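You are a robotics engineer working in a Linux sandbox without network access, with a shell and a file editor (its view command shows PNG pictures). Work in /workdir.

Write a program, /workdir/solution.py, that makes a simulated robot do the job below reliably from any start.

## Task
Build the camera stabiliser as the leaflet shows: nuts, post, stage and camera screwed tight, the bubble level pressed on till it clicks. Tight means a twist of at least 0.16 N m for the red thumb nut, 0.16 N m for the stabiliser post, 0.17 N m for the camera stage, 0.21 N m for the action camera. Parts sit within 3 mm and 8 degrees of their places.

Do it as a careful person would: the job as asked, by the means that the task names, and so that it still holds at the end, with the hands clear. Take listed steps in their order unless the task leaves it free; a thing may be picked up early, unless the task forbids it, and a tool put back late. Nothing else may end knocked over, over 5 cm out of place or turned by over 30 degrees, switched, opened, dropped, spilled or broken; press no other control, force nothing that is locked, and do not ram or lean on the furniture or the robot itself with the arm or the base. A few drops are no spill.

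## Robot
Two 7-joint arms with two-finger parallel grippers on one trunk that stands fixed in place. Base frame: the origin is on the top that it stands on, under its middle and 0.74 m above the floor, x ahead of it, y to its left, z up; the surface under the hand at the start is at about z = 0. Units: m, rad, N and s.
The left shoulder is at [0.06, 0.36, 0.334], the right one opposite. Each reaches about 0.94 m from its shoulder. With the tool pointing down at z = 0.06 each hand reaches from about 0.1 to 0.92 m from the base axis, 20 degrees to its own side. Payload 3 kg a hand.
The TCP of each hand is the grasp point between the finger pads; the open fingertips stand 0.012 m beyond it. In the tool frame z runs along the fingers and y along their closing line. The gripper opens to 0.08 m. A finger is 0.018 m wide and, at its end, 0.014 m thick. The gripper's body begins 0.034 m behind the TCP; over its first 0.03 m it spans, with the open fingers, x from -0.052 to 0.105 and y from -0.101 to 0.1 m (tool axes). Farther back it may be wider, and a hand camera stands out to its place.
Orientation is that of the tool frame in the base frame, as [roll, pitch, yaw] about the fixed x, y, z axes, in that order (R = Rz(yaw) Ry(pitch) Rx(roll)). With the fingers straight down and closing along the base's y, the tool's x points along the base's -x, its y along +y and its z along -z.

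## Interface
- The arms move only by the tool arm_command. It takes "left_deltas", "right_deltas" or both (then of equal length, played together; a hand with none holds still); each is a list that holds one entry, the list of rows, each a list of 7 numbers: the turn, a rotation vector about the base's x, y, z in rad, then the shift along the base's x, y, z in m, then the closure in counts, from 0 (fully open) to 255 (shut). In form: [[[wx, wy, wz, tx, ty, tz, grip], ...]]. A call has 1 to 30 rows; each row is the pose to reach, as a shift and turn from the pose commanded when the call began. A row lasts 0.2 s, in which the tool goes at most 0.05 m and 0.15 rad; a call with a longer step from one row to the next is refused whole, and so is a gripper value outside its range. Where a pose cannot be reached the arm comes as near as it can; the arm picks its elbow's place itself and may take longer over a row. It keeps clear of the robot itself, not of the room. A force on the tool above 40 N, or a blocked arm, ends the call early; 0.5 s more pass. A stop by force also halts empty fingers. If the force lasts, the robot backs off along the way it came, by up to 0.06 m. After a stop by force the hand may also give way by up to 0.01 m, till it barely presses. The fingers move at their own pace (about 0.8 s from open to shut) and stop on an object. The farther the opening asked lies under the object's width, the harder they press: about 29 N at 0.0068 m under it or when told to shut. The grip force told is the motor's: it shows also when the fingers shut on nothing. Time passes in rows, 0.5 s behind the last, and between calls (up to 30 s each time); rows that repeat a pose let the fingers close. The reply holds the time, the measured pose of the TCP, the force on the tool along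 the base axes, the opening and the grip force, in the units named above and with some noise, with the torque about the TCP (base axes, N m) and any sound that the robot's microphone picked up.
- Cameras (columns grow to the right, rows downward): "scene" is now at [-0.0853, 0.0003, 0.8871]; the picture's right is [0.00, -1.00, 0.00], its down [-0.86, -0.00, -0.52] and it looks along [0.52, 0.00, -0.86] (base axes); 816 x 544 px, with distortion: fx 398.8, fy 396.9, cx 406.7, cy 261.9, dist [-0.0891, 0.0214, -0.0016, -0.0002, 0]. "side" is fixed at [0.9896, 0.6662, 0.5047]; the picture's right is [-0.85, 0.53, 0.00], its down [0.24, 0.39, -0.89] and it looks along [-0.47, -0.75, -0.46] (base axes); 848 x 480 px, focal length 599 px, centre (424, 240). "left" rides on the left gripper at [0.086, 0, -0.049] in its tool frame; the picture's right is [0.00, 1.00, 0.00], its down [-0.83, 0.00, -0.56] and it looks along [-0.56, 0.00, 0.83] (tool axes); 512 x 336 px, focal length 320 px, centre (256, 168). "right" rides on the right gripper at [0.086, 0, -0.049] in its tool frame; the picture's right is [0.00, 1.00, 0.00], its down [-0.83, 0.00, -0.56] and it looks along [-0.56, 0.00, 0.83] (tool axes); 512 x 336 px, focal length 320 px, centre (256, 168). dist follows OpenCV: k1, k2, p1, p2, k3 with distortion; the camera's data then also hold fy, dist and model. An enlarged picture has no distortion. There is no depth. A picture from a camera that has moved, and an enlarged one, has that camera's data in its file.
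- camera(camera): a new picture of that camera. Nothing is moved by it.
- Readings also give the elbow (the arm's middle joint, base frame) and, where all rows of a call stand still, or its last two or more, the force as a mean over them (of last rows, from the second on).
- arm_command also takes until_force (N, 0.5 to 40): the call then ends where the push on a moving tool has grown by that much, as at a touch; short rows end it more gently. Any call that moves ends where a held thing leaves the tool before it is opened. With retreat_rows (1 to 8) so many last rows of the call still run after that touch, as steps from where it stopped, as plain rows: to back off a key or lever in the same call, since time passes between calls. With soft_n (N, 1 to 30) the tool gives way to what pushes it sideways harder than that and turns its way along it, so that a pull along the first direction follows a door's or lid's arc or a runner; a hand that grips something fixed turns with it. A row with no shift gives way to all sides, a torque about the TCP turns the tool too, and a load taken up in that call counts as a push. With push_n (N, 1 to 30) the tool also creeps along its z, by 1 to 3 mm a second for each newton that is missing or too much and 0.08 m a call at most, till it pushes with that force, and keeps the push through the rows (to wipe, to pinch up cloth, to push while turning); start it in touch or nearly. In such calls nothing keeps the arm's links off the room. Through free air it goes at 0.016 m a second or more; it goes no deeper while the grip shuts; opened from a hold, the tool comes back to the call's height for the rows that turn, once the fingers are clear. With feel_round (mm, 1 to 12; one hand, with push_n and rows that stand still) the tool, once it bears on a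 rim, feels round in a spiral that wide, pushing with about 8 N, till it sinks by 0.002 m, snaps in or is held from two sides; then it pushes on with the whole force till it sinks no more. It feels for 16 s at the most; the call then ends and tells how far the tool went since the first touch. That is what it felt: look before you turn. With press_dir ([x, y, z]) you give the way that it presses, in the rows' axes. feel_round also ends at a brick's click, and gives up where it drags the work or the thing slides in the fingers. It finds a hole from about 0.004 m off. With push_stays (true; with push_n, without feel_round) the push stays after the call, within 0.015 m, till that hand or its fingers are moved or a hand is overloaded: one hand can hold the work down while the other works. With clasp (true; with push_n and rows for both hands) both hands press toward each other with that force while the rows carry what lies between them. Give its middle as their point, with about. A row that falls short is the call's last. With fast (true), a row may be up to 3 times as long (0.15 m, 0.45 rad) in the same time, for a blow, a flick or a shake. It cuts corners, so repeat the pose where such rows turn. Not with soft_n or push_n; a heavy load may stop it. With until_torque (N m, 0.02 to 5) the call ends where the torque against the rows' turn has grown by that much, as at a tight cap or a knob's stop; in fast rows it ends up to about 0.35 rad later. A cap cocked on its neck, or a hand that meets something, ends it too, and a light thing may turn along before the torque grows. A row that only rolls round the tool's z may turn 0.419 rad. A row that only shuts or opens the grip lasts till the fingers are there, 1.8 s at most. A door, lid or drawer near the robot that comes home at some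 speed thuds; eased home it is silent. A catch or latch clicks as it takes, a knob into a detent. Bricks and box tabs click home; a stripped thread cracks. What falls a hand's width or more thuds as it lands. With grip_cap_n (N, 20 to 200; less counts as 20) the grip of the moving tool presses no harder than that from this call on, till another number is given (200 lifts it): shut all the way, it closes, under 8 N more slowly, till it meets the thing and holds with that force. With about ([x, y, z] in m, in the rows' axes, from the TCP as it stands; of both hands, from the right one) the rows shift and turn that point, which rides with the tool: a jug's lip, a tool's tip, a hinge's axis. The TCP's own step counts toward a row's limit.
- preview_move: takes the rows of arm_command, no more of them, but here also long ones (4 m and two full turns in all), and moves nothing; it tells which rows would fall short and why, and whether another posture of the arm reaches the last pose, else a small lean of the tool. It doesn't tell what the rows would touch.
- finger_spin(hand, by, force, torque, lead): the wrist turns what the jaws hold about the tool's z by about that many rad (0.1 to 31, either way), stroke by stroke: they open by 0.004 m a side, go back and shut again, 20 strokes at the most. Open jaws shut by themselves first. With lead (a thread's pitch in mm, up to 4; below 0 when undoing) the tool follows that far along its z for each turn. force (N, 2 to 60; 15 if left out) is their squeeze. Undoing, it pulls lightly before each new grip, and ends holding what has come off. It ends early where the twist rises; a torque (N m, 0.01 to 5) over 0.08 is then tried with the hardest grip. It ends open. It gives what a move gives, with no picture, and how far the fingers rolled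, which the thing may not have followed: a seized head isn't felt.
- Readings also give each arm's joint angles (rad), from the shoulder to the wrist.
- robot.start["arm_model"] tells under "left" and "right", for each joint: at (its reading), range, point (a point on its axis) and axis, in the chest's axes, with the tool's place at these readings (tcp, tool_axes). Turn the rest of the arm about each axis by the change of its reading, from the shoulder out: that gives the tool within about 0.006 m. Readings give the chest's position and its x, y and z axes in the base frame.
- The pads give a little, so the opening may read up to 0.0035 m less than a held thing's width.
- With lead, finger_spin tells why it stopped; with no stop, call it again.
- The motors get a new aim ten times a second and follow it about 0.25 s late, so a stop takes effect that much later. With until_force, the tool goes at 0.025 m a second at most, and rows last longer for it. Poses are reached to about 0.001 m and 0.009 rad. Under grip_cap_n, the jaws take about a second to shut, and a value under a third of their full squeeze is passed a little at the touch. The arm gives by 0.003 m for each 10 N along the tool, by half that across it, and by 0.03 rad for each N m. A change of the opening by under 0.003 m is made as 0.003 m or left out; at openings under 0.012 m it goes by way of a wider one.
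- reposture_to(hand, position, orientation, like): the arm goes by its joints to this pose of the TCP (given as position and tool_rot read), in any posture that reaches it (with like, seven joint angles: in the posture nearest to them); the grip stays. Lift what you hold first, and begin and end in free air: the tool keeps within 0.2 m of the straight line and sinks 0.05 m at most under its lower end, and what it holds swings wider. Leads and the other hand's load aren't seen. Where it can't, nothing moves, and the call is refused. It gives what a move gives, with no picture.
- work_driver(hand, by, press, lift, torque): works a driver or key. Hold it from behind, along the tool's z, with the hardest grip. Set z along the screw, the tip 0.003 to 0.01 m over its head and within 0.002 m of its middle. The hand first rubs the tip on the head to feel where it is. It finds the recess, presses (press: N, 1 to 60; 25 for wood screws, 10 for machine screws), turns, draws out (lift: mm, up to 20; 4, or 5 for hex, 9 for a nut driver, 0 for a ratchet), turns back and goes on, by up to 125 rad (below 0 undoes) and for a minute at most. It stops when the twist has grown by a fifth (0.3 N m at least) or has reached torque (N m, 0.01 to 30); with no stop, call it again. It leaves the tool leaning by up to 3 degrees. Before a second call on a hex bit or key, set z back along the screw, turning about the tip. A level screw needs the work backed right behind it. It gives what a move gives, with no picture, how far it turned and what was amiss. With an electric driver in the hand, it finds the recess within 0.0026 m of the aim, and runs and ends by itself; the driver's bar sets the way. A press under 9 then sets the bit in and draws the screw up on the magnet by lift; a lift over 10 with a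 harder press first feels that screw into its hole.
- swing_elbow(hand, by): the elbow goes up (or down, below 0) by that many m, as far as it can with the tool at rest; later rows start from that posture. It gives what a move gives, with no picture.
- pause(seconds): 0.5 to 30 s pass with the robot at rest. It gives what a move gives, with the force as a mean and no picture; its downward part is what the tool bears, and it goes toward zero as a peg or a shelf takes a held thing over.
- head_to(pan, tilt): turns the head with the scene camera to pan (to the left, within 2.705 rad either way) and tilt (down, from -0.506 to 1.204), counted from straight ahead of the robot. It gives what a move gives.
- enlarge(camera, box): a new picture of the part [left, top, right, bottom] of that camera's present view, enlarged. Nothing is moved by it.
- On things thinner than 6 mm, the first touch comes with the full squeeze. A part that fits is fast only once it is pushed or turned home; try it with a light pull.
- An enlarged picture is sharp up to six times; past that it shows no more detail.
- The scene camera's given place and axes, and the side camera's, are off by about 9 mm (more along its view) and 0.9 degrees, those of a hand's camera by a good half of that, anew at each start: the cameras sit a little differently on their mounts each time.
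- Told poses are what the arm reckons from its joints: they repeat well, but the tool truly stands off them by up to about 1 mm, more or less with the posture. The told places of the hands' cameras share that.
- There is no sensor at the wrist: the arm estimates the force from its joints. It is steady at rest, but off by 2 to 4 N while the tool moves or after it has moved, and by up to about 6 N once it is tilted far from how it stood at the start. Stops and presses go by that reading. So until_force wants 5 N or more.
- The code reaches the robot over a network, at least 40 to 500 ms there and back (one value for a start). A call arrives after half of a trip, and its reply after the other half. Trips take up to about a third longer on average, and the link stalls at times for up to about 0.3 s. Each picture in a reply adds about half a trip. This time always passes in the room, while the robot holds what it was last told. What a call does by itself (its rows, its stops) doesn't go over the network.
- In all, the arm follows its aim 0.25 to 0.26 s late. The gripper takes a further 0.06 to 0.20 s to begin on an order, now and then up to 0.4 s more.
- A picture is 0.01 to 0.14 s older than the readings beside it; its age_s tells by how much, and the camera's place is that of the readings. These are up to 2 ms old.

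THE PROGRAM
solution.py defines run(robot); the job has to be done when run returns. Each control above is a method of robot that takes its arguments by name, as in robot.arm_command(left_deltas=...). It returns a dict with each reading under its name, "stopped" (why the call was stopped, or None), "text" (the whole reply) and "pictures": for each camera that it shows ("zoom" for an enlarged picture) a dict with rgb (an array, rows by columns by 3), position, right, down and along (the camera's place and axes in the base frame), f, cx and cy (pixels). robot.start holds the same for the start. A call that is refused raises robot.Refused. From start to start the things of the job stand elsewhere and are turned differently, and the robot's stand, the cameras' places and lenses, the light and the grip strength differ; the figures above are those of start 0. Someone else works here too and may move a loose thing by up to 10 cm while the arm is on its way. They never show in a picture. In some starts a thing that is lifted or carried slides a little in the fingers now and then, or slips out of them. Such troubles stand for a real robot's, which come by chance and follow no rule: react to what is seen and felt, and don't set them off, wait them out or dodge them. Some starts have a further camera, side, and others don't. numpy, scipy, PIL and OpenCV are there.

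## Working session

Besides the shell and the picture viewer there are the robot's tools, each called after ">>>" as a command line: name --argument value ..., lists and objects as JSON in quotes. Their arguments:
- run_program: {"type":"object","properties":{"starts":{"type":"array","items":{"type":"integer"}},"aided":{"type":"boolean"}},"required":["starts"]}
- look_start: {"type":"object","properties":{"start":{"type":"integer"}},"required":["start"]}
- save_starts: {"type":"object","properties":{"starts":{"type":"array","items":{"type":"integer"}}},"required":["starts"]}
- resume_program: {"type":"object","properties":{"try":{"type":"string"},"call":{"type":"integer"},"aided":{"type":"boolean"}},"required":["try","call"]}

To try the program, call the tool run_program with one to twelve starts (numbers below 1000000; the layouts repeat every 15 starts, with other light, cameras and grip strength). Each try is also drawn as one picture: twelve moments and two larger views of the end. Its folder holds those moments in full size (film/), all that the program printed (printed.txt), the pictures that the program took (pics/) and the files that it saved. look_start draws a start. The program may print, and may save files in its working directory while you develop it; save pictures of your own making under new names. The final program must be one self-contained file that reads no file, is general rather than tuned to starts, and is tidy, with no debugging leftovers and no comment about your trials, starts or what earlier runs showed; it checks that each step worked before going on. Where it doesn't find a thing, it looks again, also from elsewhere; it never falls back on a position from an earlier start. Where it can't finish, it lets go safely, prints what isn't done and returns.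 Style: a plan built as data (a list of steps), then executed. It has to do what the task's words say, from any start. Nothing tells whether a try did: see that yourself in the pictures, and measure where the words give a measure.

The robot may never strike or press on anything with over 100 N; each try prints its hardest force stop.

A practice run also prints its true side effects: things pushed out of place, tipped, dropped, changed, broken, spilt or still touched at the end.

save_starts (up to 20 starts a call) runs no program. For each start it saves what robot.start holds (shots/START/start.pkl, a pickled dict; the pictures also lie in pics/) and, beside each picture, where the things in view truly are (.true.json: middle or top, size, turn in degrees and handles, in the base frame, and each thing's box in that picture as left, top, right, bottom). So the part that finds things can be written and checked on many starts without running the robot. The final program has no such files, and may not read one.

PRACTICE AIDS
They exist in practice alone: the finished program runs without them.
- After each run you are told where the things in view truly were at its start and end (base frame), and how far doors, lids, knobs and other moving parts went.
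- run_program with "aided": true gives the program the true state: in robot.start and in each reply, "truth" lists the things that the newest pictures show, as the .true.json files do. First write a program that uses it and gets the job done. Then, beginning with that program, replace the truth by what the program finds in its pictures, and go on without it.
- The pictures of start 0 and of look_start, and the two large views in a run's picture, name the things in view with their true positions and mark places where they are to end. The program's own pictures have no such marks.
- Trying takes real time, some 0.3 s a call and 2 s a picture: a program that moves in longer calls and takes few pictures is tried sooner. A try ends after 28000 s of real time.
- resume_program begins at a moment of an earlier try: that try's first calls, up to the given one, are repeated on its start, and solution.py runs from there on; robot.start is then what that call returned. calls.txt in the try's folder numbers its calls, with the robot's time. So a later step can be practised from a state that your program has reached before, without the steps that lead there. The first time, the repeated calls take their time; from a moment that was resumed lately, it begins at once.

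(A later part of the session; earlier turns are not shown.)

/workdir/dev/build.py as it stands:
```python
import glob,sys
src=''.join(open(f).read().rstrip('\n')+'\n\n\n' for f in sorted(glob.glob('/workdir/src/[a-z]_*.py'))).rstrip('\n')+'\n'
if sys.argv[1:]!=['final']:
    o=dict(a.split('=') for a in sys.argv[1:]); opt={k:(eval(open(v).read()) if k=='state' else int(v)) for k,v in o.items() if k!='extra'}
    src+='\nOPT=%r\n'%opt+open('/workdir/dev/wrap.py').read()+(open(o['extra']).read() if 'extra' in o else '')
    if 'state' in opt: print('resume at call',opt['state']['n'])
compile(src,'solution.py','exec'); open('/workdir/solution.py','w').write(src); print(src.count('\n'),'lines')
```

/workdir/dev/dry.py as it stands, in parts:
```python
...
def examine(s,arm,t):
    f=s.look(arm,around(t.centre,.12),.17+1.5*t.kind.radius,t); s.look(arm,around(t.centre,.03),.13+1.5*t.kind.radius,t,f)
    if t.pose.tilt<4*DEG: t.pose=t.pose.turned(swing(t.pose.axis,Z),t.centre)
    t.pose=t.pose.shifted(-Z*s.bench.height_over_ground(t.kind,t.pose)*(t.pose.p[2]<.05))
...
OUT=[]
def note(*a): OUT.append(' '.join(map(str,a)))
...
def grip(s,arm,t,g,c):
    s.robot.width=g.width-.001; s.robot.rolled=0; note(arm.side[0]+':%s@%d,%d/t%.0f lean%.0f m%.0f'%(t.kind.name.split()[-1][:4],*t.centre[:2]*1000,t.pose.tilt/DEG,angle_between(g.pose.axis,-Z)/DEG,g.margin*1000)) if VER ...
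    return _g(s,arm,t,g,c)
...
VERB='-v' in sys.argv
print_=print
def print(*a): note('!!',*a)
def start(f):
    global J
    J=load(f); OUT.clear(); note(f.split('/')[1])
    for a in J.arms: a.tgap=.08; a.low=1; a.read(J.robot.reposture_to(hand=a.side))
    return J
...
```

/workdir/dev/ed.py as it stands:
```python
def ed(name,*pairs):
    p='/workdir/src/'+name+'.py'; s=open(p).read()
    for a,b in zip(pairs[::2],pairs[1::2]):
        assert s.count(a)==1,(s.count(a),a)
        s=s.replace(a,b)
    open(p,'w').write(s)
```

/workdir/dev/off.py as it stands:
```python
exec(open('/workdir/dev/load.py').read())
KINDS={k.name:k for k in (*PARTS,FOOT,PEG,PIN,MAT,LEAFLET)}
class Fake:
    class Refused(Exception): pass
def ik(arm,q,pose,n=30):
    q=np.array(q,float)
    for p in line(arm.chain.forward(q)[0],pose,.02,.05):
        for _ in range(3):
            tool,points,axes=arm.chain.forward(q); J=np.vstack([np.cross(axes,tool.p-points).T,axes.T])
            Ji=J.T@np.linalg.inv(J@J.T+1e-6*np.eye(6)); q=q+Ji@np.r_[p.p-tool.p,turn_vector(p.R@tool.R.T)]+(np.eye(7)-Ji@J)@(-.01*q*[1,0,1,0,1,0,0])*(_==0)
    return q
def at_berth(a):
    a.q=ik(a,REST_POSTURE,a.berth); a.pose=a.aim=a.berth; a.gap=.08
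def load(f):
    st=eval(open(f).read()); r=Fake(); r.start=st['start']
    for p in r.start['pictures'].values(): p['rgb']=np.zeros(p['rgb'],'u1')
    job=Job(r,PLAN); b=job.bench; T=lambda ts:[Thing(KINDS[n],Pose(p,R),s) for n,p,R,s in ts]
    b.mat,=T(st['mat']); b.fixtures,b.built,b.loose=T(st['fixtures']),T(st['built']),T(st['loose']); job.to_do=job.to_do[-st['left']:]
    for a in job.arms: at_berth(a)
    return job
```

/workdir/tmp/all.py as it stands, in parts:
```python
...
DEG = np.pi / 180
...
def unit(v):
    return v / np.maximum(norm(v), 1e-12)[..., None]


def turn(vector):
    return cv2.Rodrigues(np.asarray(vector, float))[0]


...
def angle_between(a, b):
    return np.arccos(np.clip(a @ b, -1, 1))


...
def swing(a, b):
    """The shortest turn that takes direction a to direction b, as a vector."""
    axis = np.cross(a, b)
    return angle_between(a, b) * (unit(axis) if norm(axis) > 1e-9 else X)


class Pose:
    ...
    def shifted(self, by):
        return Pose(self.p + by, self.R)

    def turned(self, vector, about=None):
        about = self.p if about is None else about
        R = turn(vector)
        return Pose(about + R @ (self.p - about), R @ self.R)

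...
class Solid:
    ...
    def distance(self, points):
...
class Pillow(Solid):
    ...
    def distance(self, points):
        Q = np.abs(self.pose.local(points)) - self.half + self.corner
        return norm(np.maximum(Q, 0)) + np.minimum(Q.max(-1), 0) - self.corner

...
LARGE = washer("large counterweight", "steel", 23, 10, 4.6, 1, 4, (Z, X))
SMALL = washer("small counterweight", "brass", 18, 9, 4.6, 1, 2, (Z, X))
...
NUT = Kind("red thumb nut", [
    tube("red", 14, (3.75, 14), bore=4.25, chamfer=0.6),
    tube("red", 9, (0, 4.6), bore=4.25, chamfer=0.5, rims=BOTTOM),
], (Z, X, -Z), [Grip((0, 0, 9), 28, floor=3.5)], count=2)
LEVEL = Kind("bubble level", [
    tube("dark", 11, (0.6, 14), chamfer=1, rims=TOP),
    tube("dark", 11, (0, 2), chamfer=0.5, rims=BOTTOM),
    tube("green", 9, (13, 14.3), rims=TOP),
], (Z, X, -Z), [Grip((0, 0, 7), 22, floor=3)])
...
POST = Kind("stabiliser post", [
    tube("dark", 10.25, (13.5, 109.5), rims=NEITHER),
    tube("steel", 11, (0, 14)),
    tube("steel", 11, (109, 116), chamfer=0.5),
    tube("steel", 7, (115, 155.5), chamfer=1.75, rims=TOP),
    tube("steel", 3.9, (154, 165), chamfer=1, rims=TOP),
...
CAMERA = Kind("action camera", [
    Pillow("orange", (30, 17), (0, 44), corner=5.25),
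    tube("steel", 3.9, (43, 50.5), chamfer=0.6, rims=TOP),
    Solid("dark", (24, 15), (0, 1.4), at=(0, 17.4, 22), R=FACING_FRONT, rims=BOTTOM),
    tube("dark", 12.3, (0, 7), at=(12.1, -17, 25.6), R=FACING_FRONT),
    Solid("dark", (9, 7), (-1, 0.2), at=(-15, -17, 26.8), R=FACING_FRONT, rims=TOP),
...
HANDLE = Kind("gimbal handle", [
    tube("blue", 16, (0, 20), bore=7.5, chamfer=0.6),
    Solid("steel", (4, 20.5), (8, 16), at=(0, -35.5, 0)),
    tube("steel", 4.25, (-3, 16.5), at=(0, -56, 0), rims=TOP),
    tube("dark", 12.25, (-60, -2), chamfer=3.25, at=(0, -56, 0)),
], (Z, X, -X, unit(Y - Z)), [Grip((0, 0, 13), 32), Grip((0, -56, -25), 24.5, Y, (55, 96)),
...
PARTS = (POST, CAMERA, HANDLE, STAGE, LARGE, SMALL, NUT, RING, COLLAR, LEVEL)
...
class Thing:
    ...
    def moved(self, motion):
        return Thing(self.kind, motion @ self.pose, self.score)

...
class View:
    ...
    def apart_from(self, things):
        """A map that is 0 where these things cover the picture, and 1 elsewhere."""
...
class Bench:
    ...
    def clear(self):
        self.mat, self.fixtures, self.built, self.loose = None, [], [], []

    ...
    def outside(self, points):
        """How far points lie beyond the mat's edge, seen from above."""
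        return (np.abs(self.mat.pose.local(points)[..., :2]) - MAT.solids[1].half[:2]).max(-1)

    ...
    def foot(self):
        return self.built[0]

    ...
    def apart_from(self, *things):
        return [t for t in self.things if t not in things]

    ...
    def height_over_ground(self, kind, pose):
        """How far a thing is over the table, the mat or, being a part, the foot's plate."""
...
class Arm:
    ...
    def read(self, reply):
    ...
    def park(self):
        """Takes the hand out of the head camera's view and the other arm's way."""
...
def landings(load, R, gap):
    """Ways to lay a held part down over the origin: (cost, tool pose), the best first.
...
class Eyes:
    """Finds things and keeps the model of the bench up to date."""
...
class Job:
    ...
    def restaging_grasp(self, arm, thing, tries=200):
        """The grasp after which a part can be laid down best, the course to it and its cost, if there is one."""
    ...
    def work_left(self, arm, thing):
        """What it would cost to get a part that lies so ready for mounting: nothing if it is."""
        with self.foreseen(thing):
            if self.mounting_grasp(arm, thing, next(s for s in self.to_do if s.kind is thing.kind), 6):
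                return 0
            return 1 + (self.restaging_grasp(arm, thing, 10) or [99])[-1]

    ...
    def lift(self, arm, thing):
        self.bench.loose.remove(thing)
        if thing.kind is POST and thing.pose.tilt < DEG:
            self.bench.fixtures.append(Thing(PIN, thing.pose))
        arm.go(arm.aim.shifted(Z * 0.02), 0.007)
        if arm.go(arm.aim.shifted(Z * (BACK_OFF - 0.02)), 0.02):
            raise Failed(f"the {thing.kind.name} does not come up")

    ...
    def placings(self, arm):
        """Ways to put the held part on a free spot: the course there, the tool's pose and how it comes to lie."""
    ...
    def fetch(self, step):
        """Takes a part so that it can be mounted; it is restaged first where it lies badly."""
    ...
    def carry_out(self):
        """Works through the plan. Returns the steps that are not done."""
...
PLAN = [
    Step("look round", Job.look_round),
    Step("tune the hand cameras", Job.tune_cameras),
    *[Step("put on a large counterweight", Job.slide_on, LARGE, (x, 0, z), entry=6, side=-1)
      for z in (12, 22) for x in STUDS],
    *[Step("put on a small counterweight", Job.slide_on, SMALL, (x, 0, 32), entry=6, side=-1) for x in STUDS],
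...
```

```bash
cd /workdir && cat > tmp/lv.py <<'E'
LIB=1
exec(open('/workdir/dev/dry.py').read())
for run in ('024_start51','024_start52','024_start48'):
  start('runs/%s/state18.txt'%run); J.to_do=list(PLAN[18:]); b=J.bench
  t=[t for t in b.loose if t.kind is LEVEL][0]; print_(run,b.foot.pose.p)
  t.pose=Pose((.561,b.foot.pose.p[1]+.248,0),turn(X*np.pi)); t.pose=t.pose.shifted(-Z*b.height_over_ground(LEVEL,t.pose))
  arm=J.arms[1]; J.eyes.examine(arm,t)
  g,c,cost=J.restaging_grasp(arm,t); print_(cost,g.pose.axis,g.gap,g.load.centre)
  J.grip(arm,t,g,c); J.lift(arm,t); print_(arm.gap,arm.load.centre)
  print_([('%.2f'%c,round(arm.load.moved(p).pose.tilt/DEG),round(angle_between(p.axis,-Z)/DEG)) for c,p in landings(arm.load,arm.pose.R,arm.gap+.012)[:10]])
  print_([(round(part.pose.tilt/DEG),round(J.work_left(arm,part),1)) for c,p,part in islice(J.placings(arm),16)])
E
timeout 500 python tmp/lv.py
```

```text
024_start51 [ 0.497 -0.103  0.012]
6.450161723476182 [-0.663 -0.383 -0.643] 0.036000000000000004 [-0.003  0.     0.009]
0.020999999999999998 [-0.003  0.     0.009]
[('5.59', 104, 26), ('5.88', 100, 30), ('6.77', 104, 29), ('6.80', 104, 29), ('6.88', 100, 32), ('6.90', 100, 32), ('10.04', 180, 50)]
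[(90, np.float64(2.7)), (90, np.float64(2.8)), (90, np.float64(3.9)), (90, np.float64(2.9)), (90, np.float64(3.9)), (90, np.float64(3.2)), (90, np.float64(3.6)), (90, np.float64(4.2)), (90, np.float64(3.4)), (90, np.float64(2.7)), (90, np.float64(2.8)), (90, np.float64(2.8)), (90, np.float64(3.2)), (90, np.float64(3.2)), (90, np.float64(3.3)), (90, np.float64(3.2))]
024_start52 [0.494 0.098 0.012]
6.450161723476182 [-0.663 -0.383 -0.643] 0.036000000000000004 [-0.003  0.     0.009]
0.020999999999999998 [-0.003  0.     0.009]
[('5.59', 104, 26), ('5.88', 100, 30), ('6.77', 104, 29), ('6.80', 104, 29), ('6.88', 100, 32), ('6.90', 100, 32), ('10.04', 180, 50)]
[(90, np.float64(2.7)), (90, np.float64(3.2)), (90, np.float64(3.2)), (90, np.float64(3.3)), (90, np.float64(2.9)), (90, np.float64(3.2)), (90, np.float64(3.7)), (90, np.float64(3.2)), (90, np.float64(4.0)), (90, np.float64(2.7)), (90, np.float64(2.8)), (90, np.float64(3.9)), (90, np.float64(2.9)), (90, np.float64(3.6)), (90, np.float64(3.2)), (90, np.float64(4.2))]
024_start48 [0.494 0.003 0.012]
6.450161723476182 [-0.663 -0.383 -0.643] 0.036000000000000004 [-0.003  0.     0.009]
0.020999999999999998 [-0.003  0.     0.009]
[('5.59', 104, 26), ('5.88', 100, 30), ('6.77', 104, 29), ('6.80', 104, 29), ('6.88', 100, 32), ('6.90', 100, 32), ('10.04', 180, 50)]
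[(90, np.float64(2.7)), (90, np.float64(2.8)), (90, np.float64(2.9)), (90, np.float64(3.9)), (90, np.float64(3.6)), (90, np.float64(3.2)), (90, np.float64(4.2)), (90, np.float64(3.4)), (90, np.float64(2.7)), (90, np.float64(3.4)), (90, np.float64(5.1)), (90, np.float64(3.2)), (90, np.float64(3.7)), (90, np.float64(3.5)), (90, np.float64(3.3)), (90, np.float64(3.2))]
```

```bash
cd /workdir && cat > tmp/lv.py <<'E'
LIB=1
exec(open('/workdir/dev/dry.py').read())
rng=np.random.default_rng(int(sys.argv[1]))
_ld=Job.lay_down
def ld(s,arm):
    print_('  load',arm.load.centre,'tool',arm.pose.axis,arm.pose.R[:,0],[('%.2f'%c,round(arm.load.moved(p).pose.tilt/DEG),round(angle_between(p.axis,-Z)/DEG)) for c,p in landings(arm.load,arm.pose.R,arm.gap+.012)[:10]])
    _ld(s,arm)
Job.lay_down=ld
for rep in range(3):
  start('runs/024_start51/state18.txt'); J.to_do=list(PLAN[18:]); b=J.bench
  t=[t for t in b.loose if t.kind is LEVEL][0]
  t.pose=Pose(b.foot.pose.p+(.1,.05,0),turn(Z*rng.uniform(0,6.28))@turn(X*np.pi)); t.pose=t.pose.shifted(-Z*b.height_over_ground(LEVEL,t.pose))
  try: J.fetch(J.to_do[0]); note('OK')
  except Failed as e: note('FAILED',e)
  print_(*OUT[1:],flush=True)
E
timeout 500 python tmp/lv.py 1 & timeout 500 python tmp/lv.py 2 > tmp/o2.txt; wait; cat tmp/o2.txt
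```

```text
  load [ 0.003 -0.     0.009] tool [-0.414 -0.281 -0.866] [ 0.717  0.486 -0.5  ] [('5.80', 104, 46), ('5.85', 100, 49), ('6.06', 97, 53), ('10.72', 180, 30)]
  load [-0.003  0.     0.009] tool [-0.634 -0.43  -0.643] [-0.532 -0.361  0.766] [('5.59', 104, 26), ('5.92', 100, 29), ('6.80', 104, 29), ('6.80', 104, 29), ('6.90', 101, 32), ('6.90', 101, 32), ('10.04', 180, 50)]
  load [-0.    -0.     0.007] tool [-0.634 -0.43  -0.643] [-0.532 -0.361  0.766] [('1.01', 15, 25), ('1.10', 23, 17), ('1.29', 30, 10), ('5.22', 90, 50), ('5.86', 90, 50), ('5.86', 90, 50), ('6.17', 90, 50), ('6.17', 90, 50), ('6.47', 90, 50), ('6.47', 90, 50)]
l:leve@597,-52/t180 lean30 m18 -> 561,148/t180 l:leve@561,148/t180 lean50 m18 -> 561,148/t90 l:leve@561,148/t90 lean50 m18 -> 560,208/t0 OK
  load [ 0.003 -0.     0.009] tool [-0.372 -0.335 -0.866] [ 0.644  0.579 -0.5  ] [('5.80', 104, 46), ('5.85', 100, 50), ('6.06', 97, 53), ('10.72', 180, 30)]
  load [-0.     0.     0.007] tool [ 0.534  0.358 -0.766] [0.636 0.427 0.643] [('1.18', 23, 28), ('1.38', 30, 20), ('5.06', 90, 40), ('5.65', 90, 40), ('5.65', 90, 40), ('5.96', 90, 40), ('5.96', 90, 40), ('6.26', 90, 41), ('6.26', 90, 41), ('6.56', 90, 41)]
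l:leve@597,-52/t180 lean30 m18 -> 560,208/t90 l:leve@560,208/t90 lean40 m18 -> 560,208/t0 OK
  load [ 0.003 -0.     0.009] tool [-0.4   -0.3   -0.866] [ 0.693  0.52  -0.5  ] [('5.84', 104, 46), ('5.89', 100, 50), ('6.08', 97, 53), ('10.72', 180, 30)]
  load [-0.    -0.     0.007] tool [ 0.501  0.402 -0.766] [0.598 0.479 0.643] [('1.18', 23, 28), ('1.38', 30, 20), ('5.06', 90, 40), ('5.65', 90, 40), ('5.65', 90, 40), ('5.96', 90, 40), ('5.96', 90, 40), ('6.26', 90, 41), ('6.26', 90, 41), ('6.56', 90, 41)]
l:leve@597,-52/t180 lean30 m18 -> 560,208/t90 l:leve@560,208/t90 lean40 m18 -> 560,208/t0 OK
  load [ 0.003 -0.     0.009] tool [-0.414 -0.281 -0.866] [ 0.717  0.486 -0.5  ] [('5.80', 104, 46), ('5.85', 100, 49), ('6.06', 97, 53), ('10.72', 180, 30)]
  load [-0.     0.     0.007] tool [ 0.476  0.432 -0.766] [0.567 0.515 0.643] [('1.18', 22, 28), ('1.38', 30, 20), ('5.06', 90, 40), ('5.65', 90, 40), ('5.65', 90, 40), ('5.96', 90, 40), ('5.96', 90, 40), ('6.26', 90, 41), ('6.26', 90, 41), ('6.56', 90, 41)]
l:leve@597,-52/t180 lean30 m18 -> 560,208/t90 l:leve@560,208/t90 lean40 m18 -> 560,208/t0 OK
  load [0.003 0.    0.009] tool [-0.422 -0.268 -0.866] [ 0.731  0.464 -0.5  ] [('5.84', 104, 46), ('5.89', 100, 50), ('6.08', 97, 53), ('10.72', 180, 30)]
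  load [-0.     0.     0.007] tool [ 0.469  0.44  -0.766] [0.559 0.524 0.643] [('1.18', 22, 28), ('1.38', 30, 20), ('5.06', 90, 40), ('5.65', 90, 40), ('5.65', 90, 40), ('5.96', 90, 40), ('5.96', 90, 40), ('6.26', 90, 41), ('6.26', 90, 41), ('6.56', 90, 41)]
l:leve@597,-52/t180 lean30 m18 -> 560,208/t90 l:leve@560,208/t90 lean40 m18 -> 560,208/t0 OK
  load [ 0.003 -0.     0.009] tool [-0.394 -0.308 -0.866] [ 0.683  0.533 -0.5  ] [('5.84', 104, 46), ('5.89', 100, 49), ('6.08', 97, 53), ('10.72', 180, 30)]
  load [-0.003  0.     0.009] tool [-0.106  0.759 -0.643] [-0.089  0.637  0.766] [('5.59', 104, 26), ('5.90', 100, 30), ('6.76', 104, 29), ('6.76', 104, 29), ('6.86', 100, 32), ('6.86', 100, 32), ('10.04', 180, 50)]
  load [-0.003  0.     0.009] tool [-0.299  0.705 -0.643] [-0.251  0.592  0.766] [('5.59', 104, 26), ('5.92', 100, 30), ('6.80', 104, 29), ('6.80', 104, 29), ('6.90', 101, 32), ('6.90', 100, 32), ('10.04', 180, 50)]
  load [-0.003  0.     0.009] tool [-0.106  0.759 -0.643] [-0.089  0.637  0.766] [('5.59', 104, 26), ('5.92', 100, 30), ('6.76', 104, 29), ('6.81', 104, 29), ('6.86', 101, 32), ('6.90', 100, 32), ('10.04', 180, 50)]
  load [-0.003  0.     0.009] tool [-0.106  0.759 -0.643] [-0.089  0.637  0.766] [('5.59', 104, 26), ('5.92', 100, 30), ('6.76', 104, 29), ('6.81', 104, 29), ('6.86', 101, 32), ('6.90', 101, 32), ('10.04', 180, 50)]
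l:leve@597,-52/t180 lean30 m18 -> 560,208/t180 l:leve@560,208/t180 lean50 m18 -> 560,208/t180 l:leve@560,208/t180 lean50 m18 -> 560,208/t180 l:leve@560,208/t180 lean50 m18 -> 560,208/t180 l:leve@560,208/t180 lean50 m18 -> 560,208/t180 FAILED found no way to take the bubble level
```

```bash
cd /workdir && python - <<'E'
s=open('tmp/lv.py').read()
s=s.replace("    _ld(s,arm)\n","    if rep==2: print_(arm.q,[(round(part.pose.tilt/DEG),round(float(J.work_left(arm,part)),1)) for c,p,part in islice(J.placings(arm),16)])\n    _ld(s,arm)\n").replace("  try: J.fetch","  if rep<2: continue\n  try: J.fetch")
open('tmp/lv2.py','w').write(s)
E
timeout 500 python tmp/lv2.py 2 | cut -c1-330 | head -6
```

```text
  load [ 0.003 -0.     0.009] tool [-0.394 -0.308 -0.866] [ 0.683  0.533 -0.5  ] [('5.84', 104, 46), ('5.89', 100, 49), ('6.08', 97, 53), ('10.72', 180, 30)]
[-0.018  1.005  0.733  1.491 -0.144  1.025 -1.888] [(180, 7.5), (180, 7.5), (180, 7.5), (180, 7.5), (180, 7.5), (180, 7.5), (180, 7.5), (180, 7.5), (180, 7.5), (180, 7.5), (180, 7.5), (180, 7.5), (180, 7.5), (180, 7.5), (180, 7.6), (180, 7.6)]
  load [-0.003  0.     0.009] tool [-0.106  0.759 -0.643] [-0.089  0.637  0.766] [('5.59', 104, 26), ('5.90', 100, 30), ('6.76', 104, 29), ('6.76', 104, 29), ('6.86', 100, 32), ('6.86', 100, 32), ('10.04', 180, 50)]
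[ 0.496  0.642  0.023  1.875 -0.689  1.327 -0.491] [(180, 7.4), (180, 7.4), (180, 7.4), (180, 7.4), (180, 7.4), (180, 7.4), (180, 7.4), (180, 7.4), (180, 7.4), (180, 7.4), (180, 7.4), (180, 7.4), (180, 7.4), (180, 7.4), (180, 7.4), (180, 7.4)]
  load [-0.003  0.     0.009] tool [-0.299  0.705 -0.643] [-0.251  0.592  0.766] [('5.59', 104, 26), ('5.92', 100, 30), ('6.80', 104, 29), ('6.80', 104, 29), ('6.90', 101, 32), ('6.90', 100, 32), ('10.04', 180, 50)]
[ 0.434  0.713  0.057  1.734 -0.541  1.469 -0.4  ] [(180, 7.4), (180, 7.4), (180, 7.4), (180, 7.4), (180, 7.4), (180, 7.4), (180, 7.4), (180, 7.4), (180, 7.4), (180, 7.4), (180, 7.4), (180, 7.4), (180, 7.4), (180, 7.4), (180, 7.4), (180, 7.4)]
```

```bash
cd /workdir && python - <<'E'
import sys; sys.path.insert(0,'/workdir/dev')
from ed import ed
ed('b_parts','''        self.hanging = Pose().turned(X * self.droop * DEG, self.solids[0].pose.p)
''','''        self.hanging = Pose().turned(X * self.droop * DEG, self.solids[0].pose.p)
        spins = [turn(Z * a * DEG) for a in range(0, 360, 15 if self.round else 360)]
        self.ups = np.unique(np.round([spin @ up for up in (*self.ready, *self.rests) for spin in spins], 6), axis=0)
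''')
ed('e_grasps','''    spins = [turn(Z * a * DEG) for a in range(0, 360, 15 if kind.round else 360)]
    for up in {tuple((spin @ rest).round(6)) for rest in (*kind.ready, *kind.rests) for spin in spins}:
''','''    for up in kind.ups:
''','angle_between(np.array(up), ready)','angle_between(up, ready)')
ed('f_job','up = max((*load.kind.ready, *load.kind.rests), key=lambda up: part.pose.R[2] @ up)','up = load.kind.ups[np.argmax(load.kind.ups @ part.pose.R[2])]')
E
python - <<'E'
exec(open('/workdir/dev/load.py').read())
print([len(k.ups) for k in PARTS])
E
(timeout 550 python dev/rests.py nut,level,large,ring,collar 3 2>&1 | tail -30) & (timeout 550 python dev/rests.py stage,camera,post,handle2 4 > tmp/o2.txt 2>&1); wait; cat tmp/o2.txt
```

```text
[25, 9, 4, 97, 26, 26, 26, 26, 26, 26]
nut [0. 0. 1.] [-0.11 -0.04  0.01] OK cpu 1
nut [1. 0. 0.] [-0.09  0.14  0.01] r:nut@402,34/t90 lean20 m18 -> 560,-359/t0 OK cpu 2
nut [-0. -0. -1.] [0.06 0.27 0.01] l:nut@557,373/t180 lean50 m4 -> 378,-54/t90 r:nut@378,-54/t90 lean20 m18 -> 529,-189/t0 OK cpu 8
level [0. 0. 1.] [0.04 0.12 0.01] OK cpu 1
level [1. 0. 0.] [ 0.13 -0.13  0.01] r:leve@619,-124/t90 lean50 m18 -> 533,-199/t0 OK cpu 3
level [-0. -0. -1.] [0.1  0.05 0.01] l:leve@599,-51/t180 lean30 m18 -> 560,208/t90 l:leve@560,208/t90 lean50 m18 -> 560,208/t0 OK cpu 9
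large [0. 0. 1.] [-0.12  0.12  0.01] OK cpu 1
large [1. 0. 0.] [-0.07  0.07  0.02] r:coun@419,73/t90 lean20 m4 -> 553,-279/t0 OK cpu 2
ring [0. 0. 1.] [ 0.06 -0.17  0.  ] OK cpu 1
ring [1. 0. 0.] [0.04 0.11 0.01] FAILED found no way to take the bearing ring cpu 2
collar [0. 0. 1.] [0.07 0.23 0.01] OK cpu 1
collar [1. 0. 0.] [ 0.1  -0.06  0.01] l:coll@591,34/t90 lean30 m18 -> 560,409/t0 OK cpu 3
stage [0. 0. 1.] [ 0.1  -0.01  0.01] -> 595,172/t0 OK cpu 6
stage [1. 0. 0.] [0.12 0.24 0.02] l:stag@610,248/t90 lean20 m4 -> 595,172/t0 OK cpu 2
stage [ 0.8  0.  -0.6] [0.06 0.27 0.02] l:stag@552,373/t130 lean40 m18 -> 384,-59/t50 l:stag@384,-59/t50 lean50 m4 OK cpu 3
stage [0.8 0.  0.6] [-0.08 -0.    0.02] -> 384,-59/t50 OK cpu 2
stage [ 0.3  0.  -1. ] [ 0.12 -0.09  0.01] l:stag@613,-89/t163 lean30 m18 -> 386,-158/t90 r:stag@386,-158/t90 lean30 m18 -> 551,-262/t0 OK cpu 19
camera [0. 0. 1.] [ 0.02 -0.14  0.03] OK cpu 1
camera [0.2 1.  0. ] [ 0.07 -0.02  0.02] r:came@564,-127/t90 lean33 m4 FAILED found no place to put the action camera down cpu 65
camera [0.4 0.9 0. ] [0.07 0.14 0.02] l:came@561,242/t90 lean10 m18 -> 563,270/t90 l:came@563,270/t90 lean0 m18 -> 563,270/t90 l:came@563,270/t90 lean0 m18 -> 563,270/t90 l:came@563,270/t90 lean0 m18 -> 563,270/t90 l:came@563,270/t90 lean0 m18 -> 563,270/t90 FAILED found no way to take the action camera cpu 15
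camera [0.6 0.8 0. ] [-0.02 -0.22  0.03] l:came@475,-117/t90 lean0 m18 -> 563,270/t90 l:came@563,270/t90 lean0 m18 -> 563,270/t90 l:came@563,270/t90 lean0 m18 -> 563,270/t90 l:came@563,270/t90 lean0 m18 -> 563,270/t90 l:came@563,270/t90 lean0 m18 -> 563,270/t90 FAILED found no way to take the action camera cpu 17
camera [-0. -1. -0.] [0.1  0.21 0.02] l:came@596,310/t90 lean20 m10 -> 563,270/t0 OK cpu 1
camera [1. 0. 0.] [ 0.1  -0.15  0.03] l:came@596,-51/t90 lean20 m18 -> 563,270/t0 OK cpu 2
camera [-1. -0. -0.] [0.02 0.26 0.03] l:came@512,260/t90 lean50 m18 -> 579,202/t0 OK cpu 2
camera [ 0.   0.4 -0.9] [-0.05  0.18  0.02] l:came@450,74/t154 lean20 m18 -> 593,190/t90 l:came@593,190/t90 lean42 m18 -> 593,190/t0 OK cpu 8
camera [-0.  -0.4 -0.9] [-0.02  0.24  0.03] l:came@472,336/t154 lean50 m4 -> 563,270/t154 l:came@563,270/t154 lean40 m18 -> 593,345/t90 l:came@593,345/t90 lean42 m18 -> 563,270/t0 OK cpu 17
post [1. 0. 0.] [-0.05  0.23  0.01] l:post@446,127/t90 lean0 m10 -> 447,-291/t0 OK cpu 36
handle2 [0. 0. 1.] [-0.09  0.1   0.04] l:hand@407,1/t0 lean0 m18 OK cpu 1
handle2 [1. 0. 0.] [ 0.06 -0.25  0.02] l:hand@553,-147/t90 lean0 m18 -> 426,-117/t90 l:hand@426,-117/t90 lean0 m18 OK cpu 3
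handle2 [-1. -0. -0.] [-0.09 -0.05  0.02] l:hand@406,51/t90 lean10 m18 OK cpu 1
handle2 [ 0.   0.7 -0.7] [ 0.04 -0.04  0.05] FAILED found no way to take the gimbal handle cpu 3
```

```bash
cd /workdir && python - <<'E'
import glob,numpy as np,collections
np.set_printoptions(precision=2,suppress=True)
seen={}
for f in sorted(glob.glob('runs/02[0-9]_start*/state02.txt')):
    st=eval(open(f).read())
    for n,p,R,s in st['loose']:
        if n in('action camera','gimbal handle','camera stage'): seen[(n,f.split('start')[1].split('/')[0])]=(np.array(R)[2].round(1)+0,round(p[2],3),round(s,2))
for name in ('action camera','gimbal handle','camera stage'):
    c=collections.defaultdict(list)
    for (n,s),(u,z,sc) in seen.items():
        if n==name: c[tuple(np.round(u*2.5)/2.5+0)].append(s)
    print(name)
    for k,v in c.items(): print('  ',np.array(k),len(v),v[:12])
E
```

```text
action camera
   [0.4 0.8 0. ] 12 ['15', '30', '36', '45', '47', '51', '56', '60', '66', '72', '75', '81']
   [0.  0.8 0. ] 50 ['16', '17', '18', '19', '20', '21', '22', '23', '25', '31', '38', '39']
   [0.8 0.8 0. ] 4 ['35', '50', '65', '80']
gimbal handle
   [0.  0.  0.8] 6 ['15', '30', '45', '60', '75', '90']
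   [-0.8  0.   0. ] 52 ['16', '17', '18', '19', '20', '21', '22', '23', '31', '35', '36', '38']
   [0.8 0.  0. ] 6 ['25', '58', '70', '73', '85', '88']
   [-0.8  0.4  0. ] 1 ['65']
camera stage
   [0.  0.  0.8] 66 ['15', '16', '17', '18', '19', '20', '21', '22', '23', '25', '30', '31']
```

```bash
cd /workdir && cat > dev/layouts.py <<'E'
LIB=1
exec(open('/workdir/dev/dry.py').read())
import warnings; warnings.simplefilter('ignore')
from scipy.optimize import minimize
BASES=['029_start81','029_start86','029_start82']
def settle(b,kind,pose):
    com=kind.centre if kind is not HANDLE else np.array([0,-.035,-.012])
    def P(x):
        p=pose.turned([x[0],x[1],0],pose(com)); return p.shifted(-Z*b.height_over_ground(kind,p))
    x=np.zeros(2); step=.04; best=P(x)(com)[2]
    while step>.002:
        c=[x+step*np.array([np.cos(a),np.sin(a)]) for a in np.arange(16)*np.pi/8]; h=[P(y)(com)[2] for y in c]
        if min(h)<best-2e-6: x,best=c[np.argmin(h)],min(h)
        else: step/=2
    return P(x)
def layout(seed,gap=.012):
    rng=np.random.default_rng(seed); start('runs/%s/state02.txt'%BASES[seed%3]); b=J.bench; y0=b.foot.pose.p[1]
    b.loose=[t for t in b.loose if t.kind is POST]
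    for kind in PARTS[1:]:
        for _ in range(kind.count):
            for _ in range(500):
                right=kind in(LARGE,SMALL,NUT)
                p=np.r_[rng.uniform(.28,.66) if right else rng.uniform(.29 if kind is HANDLE else .32,.69),y0+(rng.uniform(-.42,.02) if right else rng.uniform(-.13 if kind.radius<.02 else .05,.35)),0]
                if kind.radius>.024 and p[0]>.62: continue
                up=unit(Y+.25*X) if kind is CAMERA else [X,-X,-X,-X,X,-X,Z][rng.integers(7)] if kind is HANDLE else Z
                R=turn(Z*rng.uniform(0,6.28))@turn(swing(up,Z)); pose=Pose(p-R@kind.centre,R); t=Thing(kind,pose.shifted(-Z*b.height_over_ground(kind,pose)),.6)
                if min(u.distance(t.hull).min() for u in b.apart_from(b.mat))<gap: continue
                if not(kind is HANDLE and up[2]==1) and (kind is CAMERA or b.outside(t.hull).max()>-.004): t.pose=settle(b,kind,t.pose)
                if min(u.distance(t.hull).min() for u in b.apart_from(b.mat))>gap: break
            b.loose.append(t)
    return b
_f=Eyes.forget; GONE=[]
def forget(s,t): _f(s,t); GONE.append(t)
Eyes.forget=forget
def survey(s):
    for a in s.arms: a.park()
    s.bench.loose+=GONE; GONE.clear()
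Eyes.survey=survey
_a=Job.attempt
class Enough(BaseException): pass
def print(*a):
    note('!!',*a)
    if sum(o.startswith('!!') for o in OUT)>=3: raise Enough
if __name__=='__main__' and not globals().get('LIB2'):
  for seed in eval(sys.argv[1]):
    GONE.clear(); b=layout(seed); t0=time.time()
    try: J.carry_out()
    except Enough:
        k=J.to_do[0].kind; note([( (t.centre*1000).round().tolist(),t.pose.R[2].round(2).tolist()) for t in b.loose+GONE if t.kind is k])
    except Exception: note(traceback.format_exc())
    bad=len(J.to_do) or any(o.startswith(('!!','LIMIT')) for o in OUT)
    print_(seed,*(OUT[1:] if bad or VERB else ['ok',sum(o.startswith('->') for o in OUT)]),'| left',len(J.to_do),'cpu %.0f'%(time.time()-t0),flush=True)
E
(nohup python dev/layouts.py "range(0,60,2)" > tmp/lay_a.txt 2>&1 &) ; (nohup python dev/layouts.py "range(1,60,2)" > tmp/lay_b.txt 2>&1 &); sleep 560; cat tmp/lay_a.txt tmp/lay_b.txt
```

```text
0 -> 550,-276/t0 -> 384,-274/t0 !! put on the bearing ring: found no way to take the bearing ring -> 378,-14/t0 l:hand@581,112/t0 lean0 m18 [handle yaw -0 tool [-0.  0. -1.]] l:came@555,30/t90 lean0 m18 -> 593,190/t90 l:came@593,190/t90 lean17 m18 -> 593,190/t0 | left 0 cpu 40
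2 -> 511,-141/t0 l:hand@326,330/t90 lean22 m10 !! put on the handle: found no place to put the gimbal handle down -> 427,-102/t90 l:hand@427,-102/t90 lean0 m18 [handle yaw -165 tool [ 0.3 -1.  -0. ]] l:stag@340,233/t29 lean10 m4 -> 579,360/t0 l:came@416,240/t90 lean0 m18 -> 593,360/t90 l:came@593,360/t90 lean42 m18 -> 593,360/t0 | left 0 cpu 45
4 ok 2 | left 0 cpu 29
6 ok 4 | left 0 cpu 35
8 ok 3 | left 0 cpu 60
10 ok 8 | left 0 cpu 50
12 ok 4 | left 0 cpu 43
14 ok 6 | left 0 cpu 47
16 ok 2 | left 0 cpu 26
18 -> 555,-296/t0 LIMIT [ 0.2 -0.5 -0.7  2.9 -0.6  0.7 -3.7] [ 0.35 -0.48  0.18] -> 559,-329/t0 l:hand@520,92/t90 lean0 m10 [handle yaw -165 tool [ 0.3 -1.  -0. ]] -> 578,205/t0 l:came@467,164/t90 lean34 m18 -> 593,190/t0 | left 0 cpu 37
20 ok 7 | left 0 cpu 44
22 ok 3 | left 0 cpu 35
24 ok 4 | left 0 cpu 61
1 ok 6 | left 0 cpu 42
3 ok 6 | left 0 cpu 34
5 ok 2 | left 0 cpu 26
7 ok 4 | left 0 cpu 41
9 ok 6 | left 0 cpu 44
11 -> 511,-141/t0 -> 529,-189/t0 l:hand@494,395/t90 lean0 m18 -> 427,-102/t90 l:hand@427,-102/t90 lean0 m18 [handle yaw -165 tool [ 0.3 -1.  -0. ]] l:coll@593,64/t0 lean10 m4 -> 380,-56/t0 !! screw on the camera: found no way to take the action camera !! screw on the camera: found no way to take the action camera !! screw on the camera: found no way to take the action camera [([331.0, 195.0, 26.0], [0.37, 0.87, -0.32])] | left 4 cpu 42
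13 ok 4 | left 0 cpu 43
15 ok 3 | left 0 cpu 33
17 ok 5 | left 0 cpu 68
19 -> 551,-266/t0 l:hand@325,279/t90 lean30 m4 -> 427,-232/t90 LIMIT [ 1.1  2.2  0.6 -1.6 -0.2  2.8  0.6] [ 0.5  -0.22  0.28] r:hand@427,-232/t90 lean0 m18 [handle yaw -15 tool [ 0.3  1.  -0. ]] l:coll@543,324/t0 lean0 m4 l:came@475,328/t90 lean34 m18 -> 594,290/t0 -> 561,308/t0 | left 0 cpu 33
21 -> 550,-276/t0 -> 559,-329/t0 -> 561,-361/t0 l:hand@325,138/t79 lean10 m10 [handle yaw 15 tool [ 0.2 -0.9 -0.4]] -> 559,209/t0 l:stag@361,237/t0 lean0 m4 !! screw on the stage: found no free way -> 563,205/t0 l:came@609,131/t90 lean34 m18 -> 593,190/t0 | left 0 cpu 54
23 ok 5 | left 0 cpu 57
```

```bash
cd /workdir && python dev/build.py wall=7500 calls=1500 && cp -r src tmp/src_030 && (nohup sh -c 'while pgrep -f "range\(0,60,2\)" >/dev/null; do sleep 5; done; python dev/layouts.py "range(60,140,2)"' > tmp/lay_c.txt 2>&1 &) ; sleep 1; pgrep -af layouts.py
```

```text
2322 lines
13378 sh -c while pgrep -f "range\(0,60,2\)" >/dev/null; do sleep 5; done; python dev/layouts.py "range(60,140,2)"
```

```bash
cd /workdir && (nohup sh -c 'while kill -0 13358 2>/dev/null; do sleep 5; done; python dev/layouts.py "range(61,140,2)"' > tmp/lay_d.txt 2>&1 &) ; kill 13378; (nohup sh -c 'while kill -0 13356 2>/dev/null; do sleep 5; done; python dev/layouts.py "range(60,140,2)"' > tmp/lay_c.txt 2>&1 &) ; sleep 1; pgrep -af layouts.py | cut -c1-150
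```

```text
13403 sh -c while kill -0 13358 2>/dev/null; do sleep 5; done; python dev/layouts.py "range(61,140,2)"
13405 sh -c while kill -0 13356 2>/dev/null; do sleep 5; done; python dev/layouts.py "range(60,140,2)"
```

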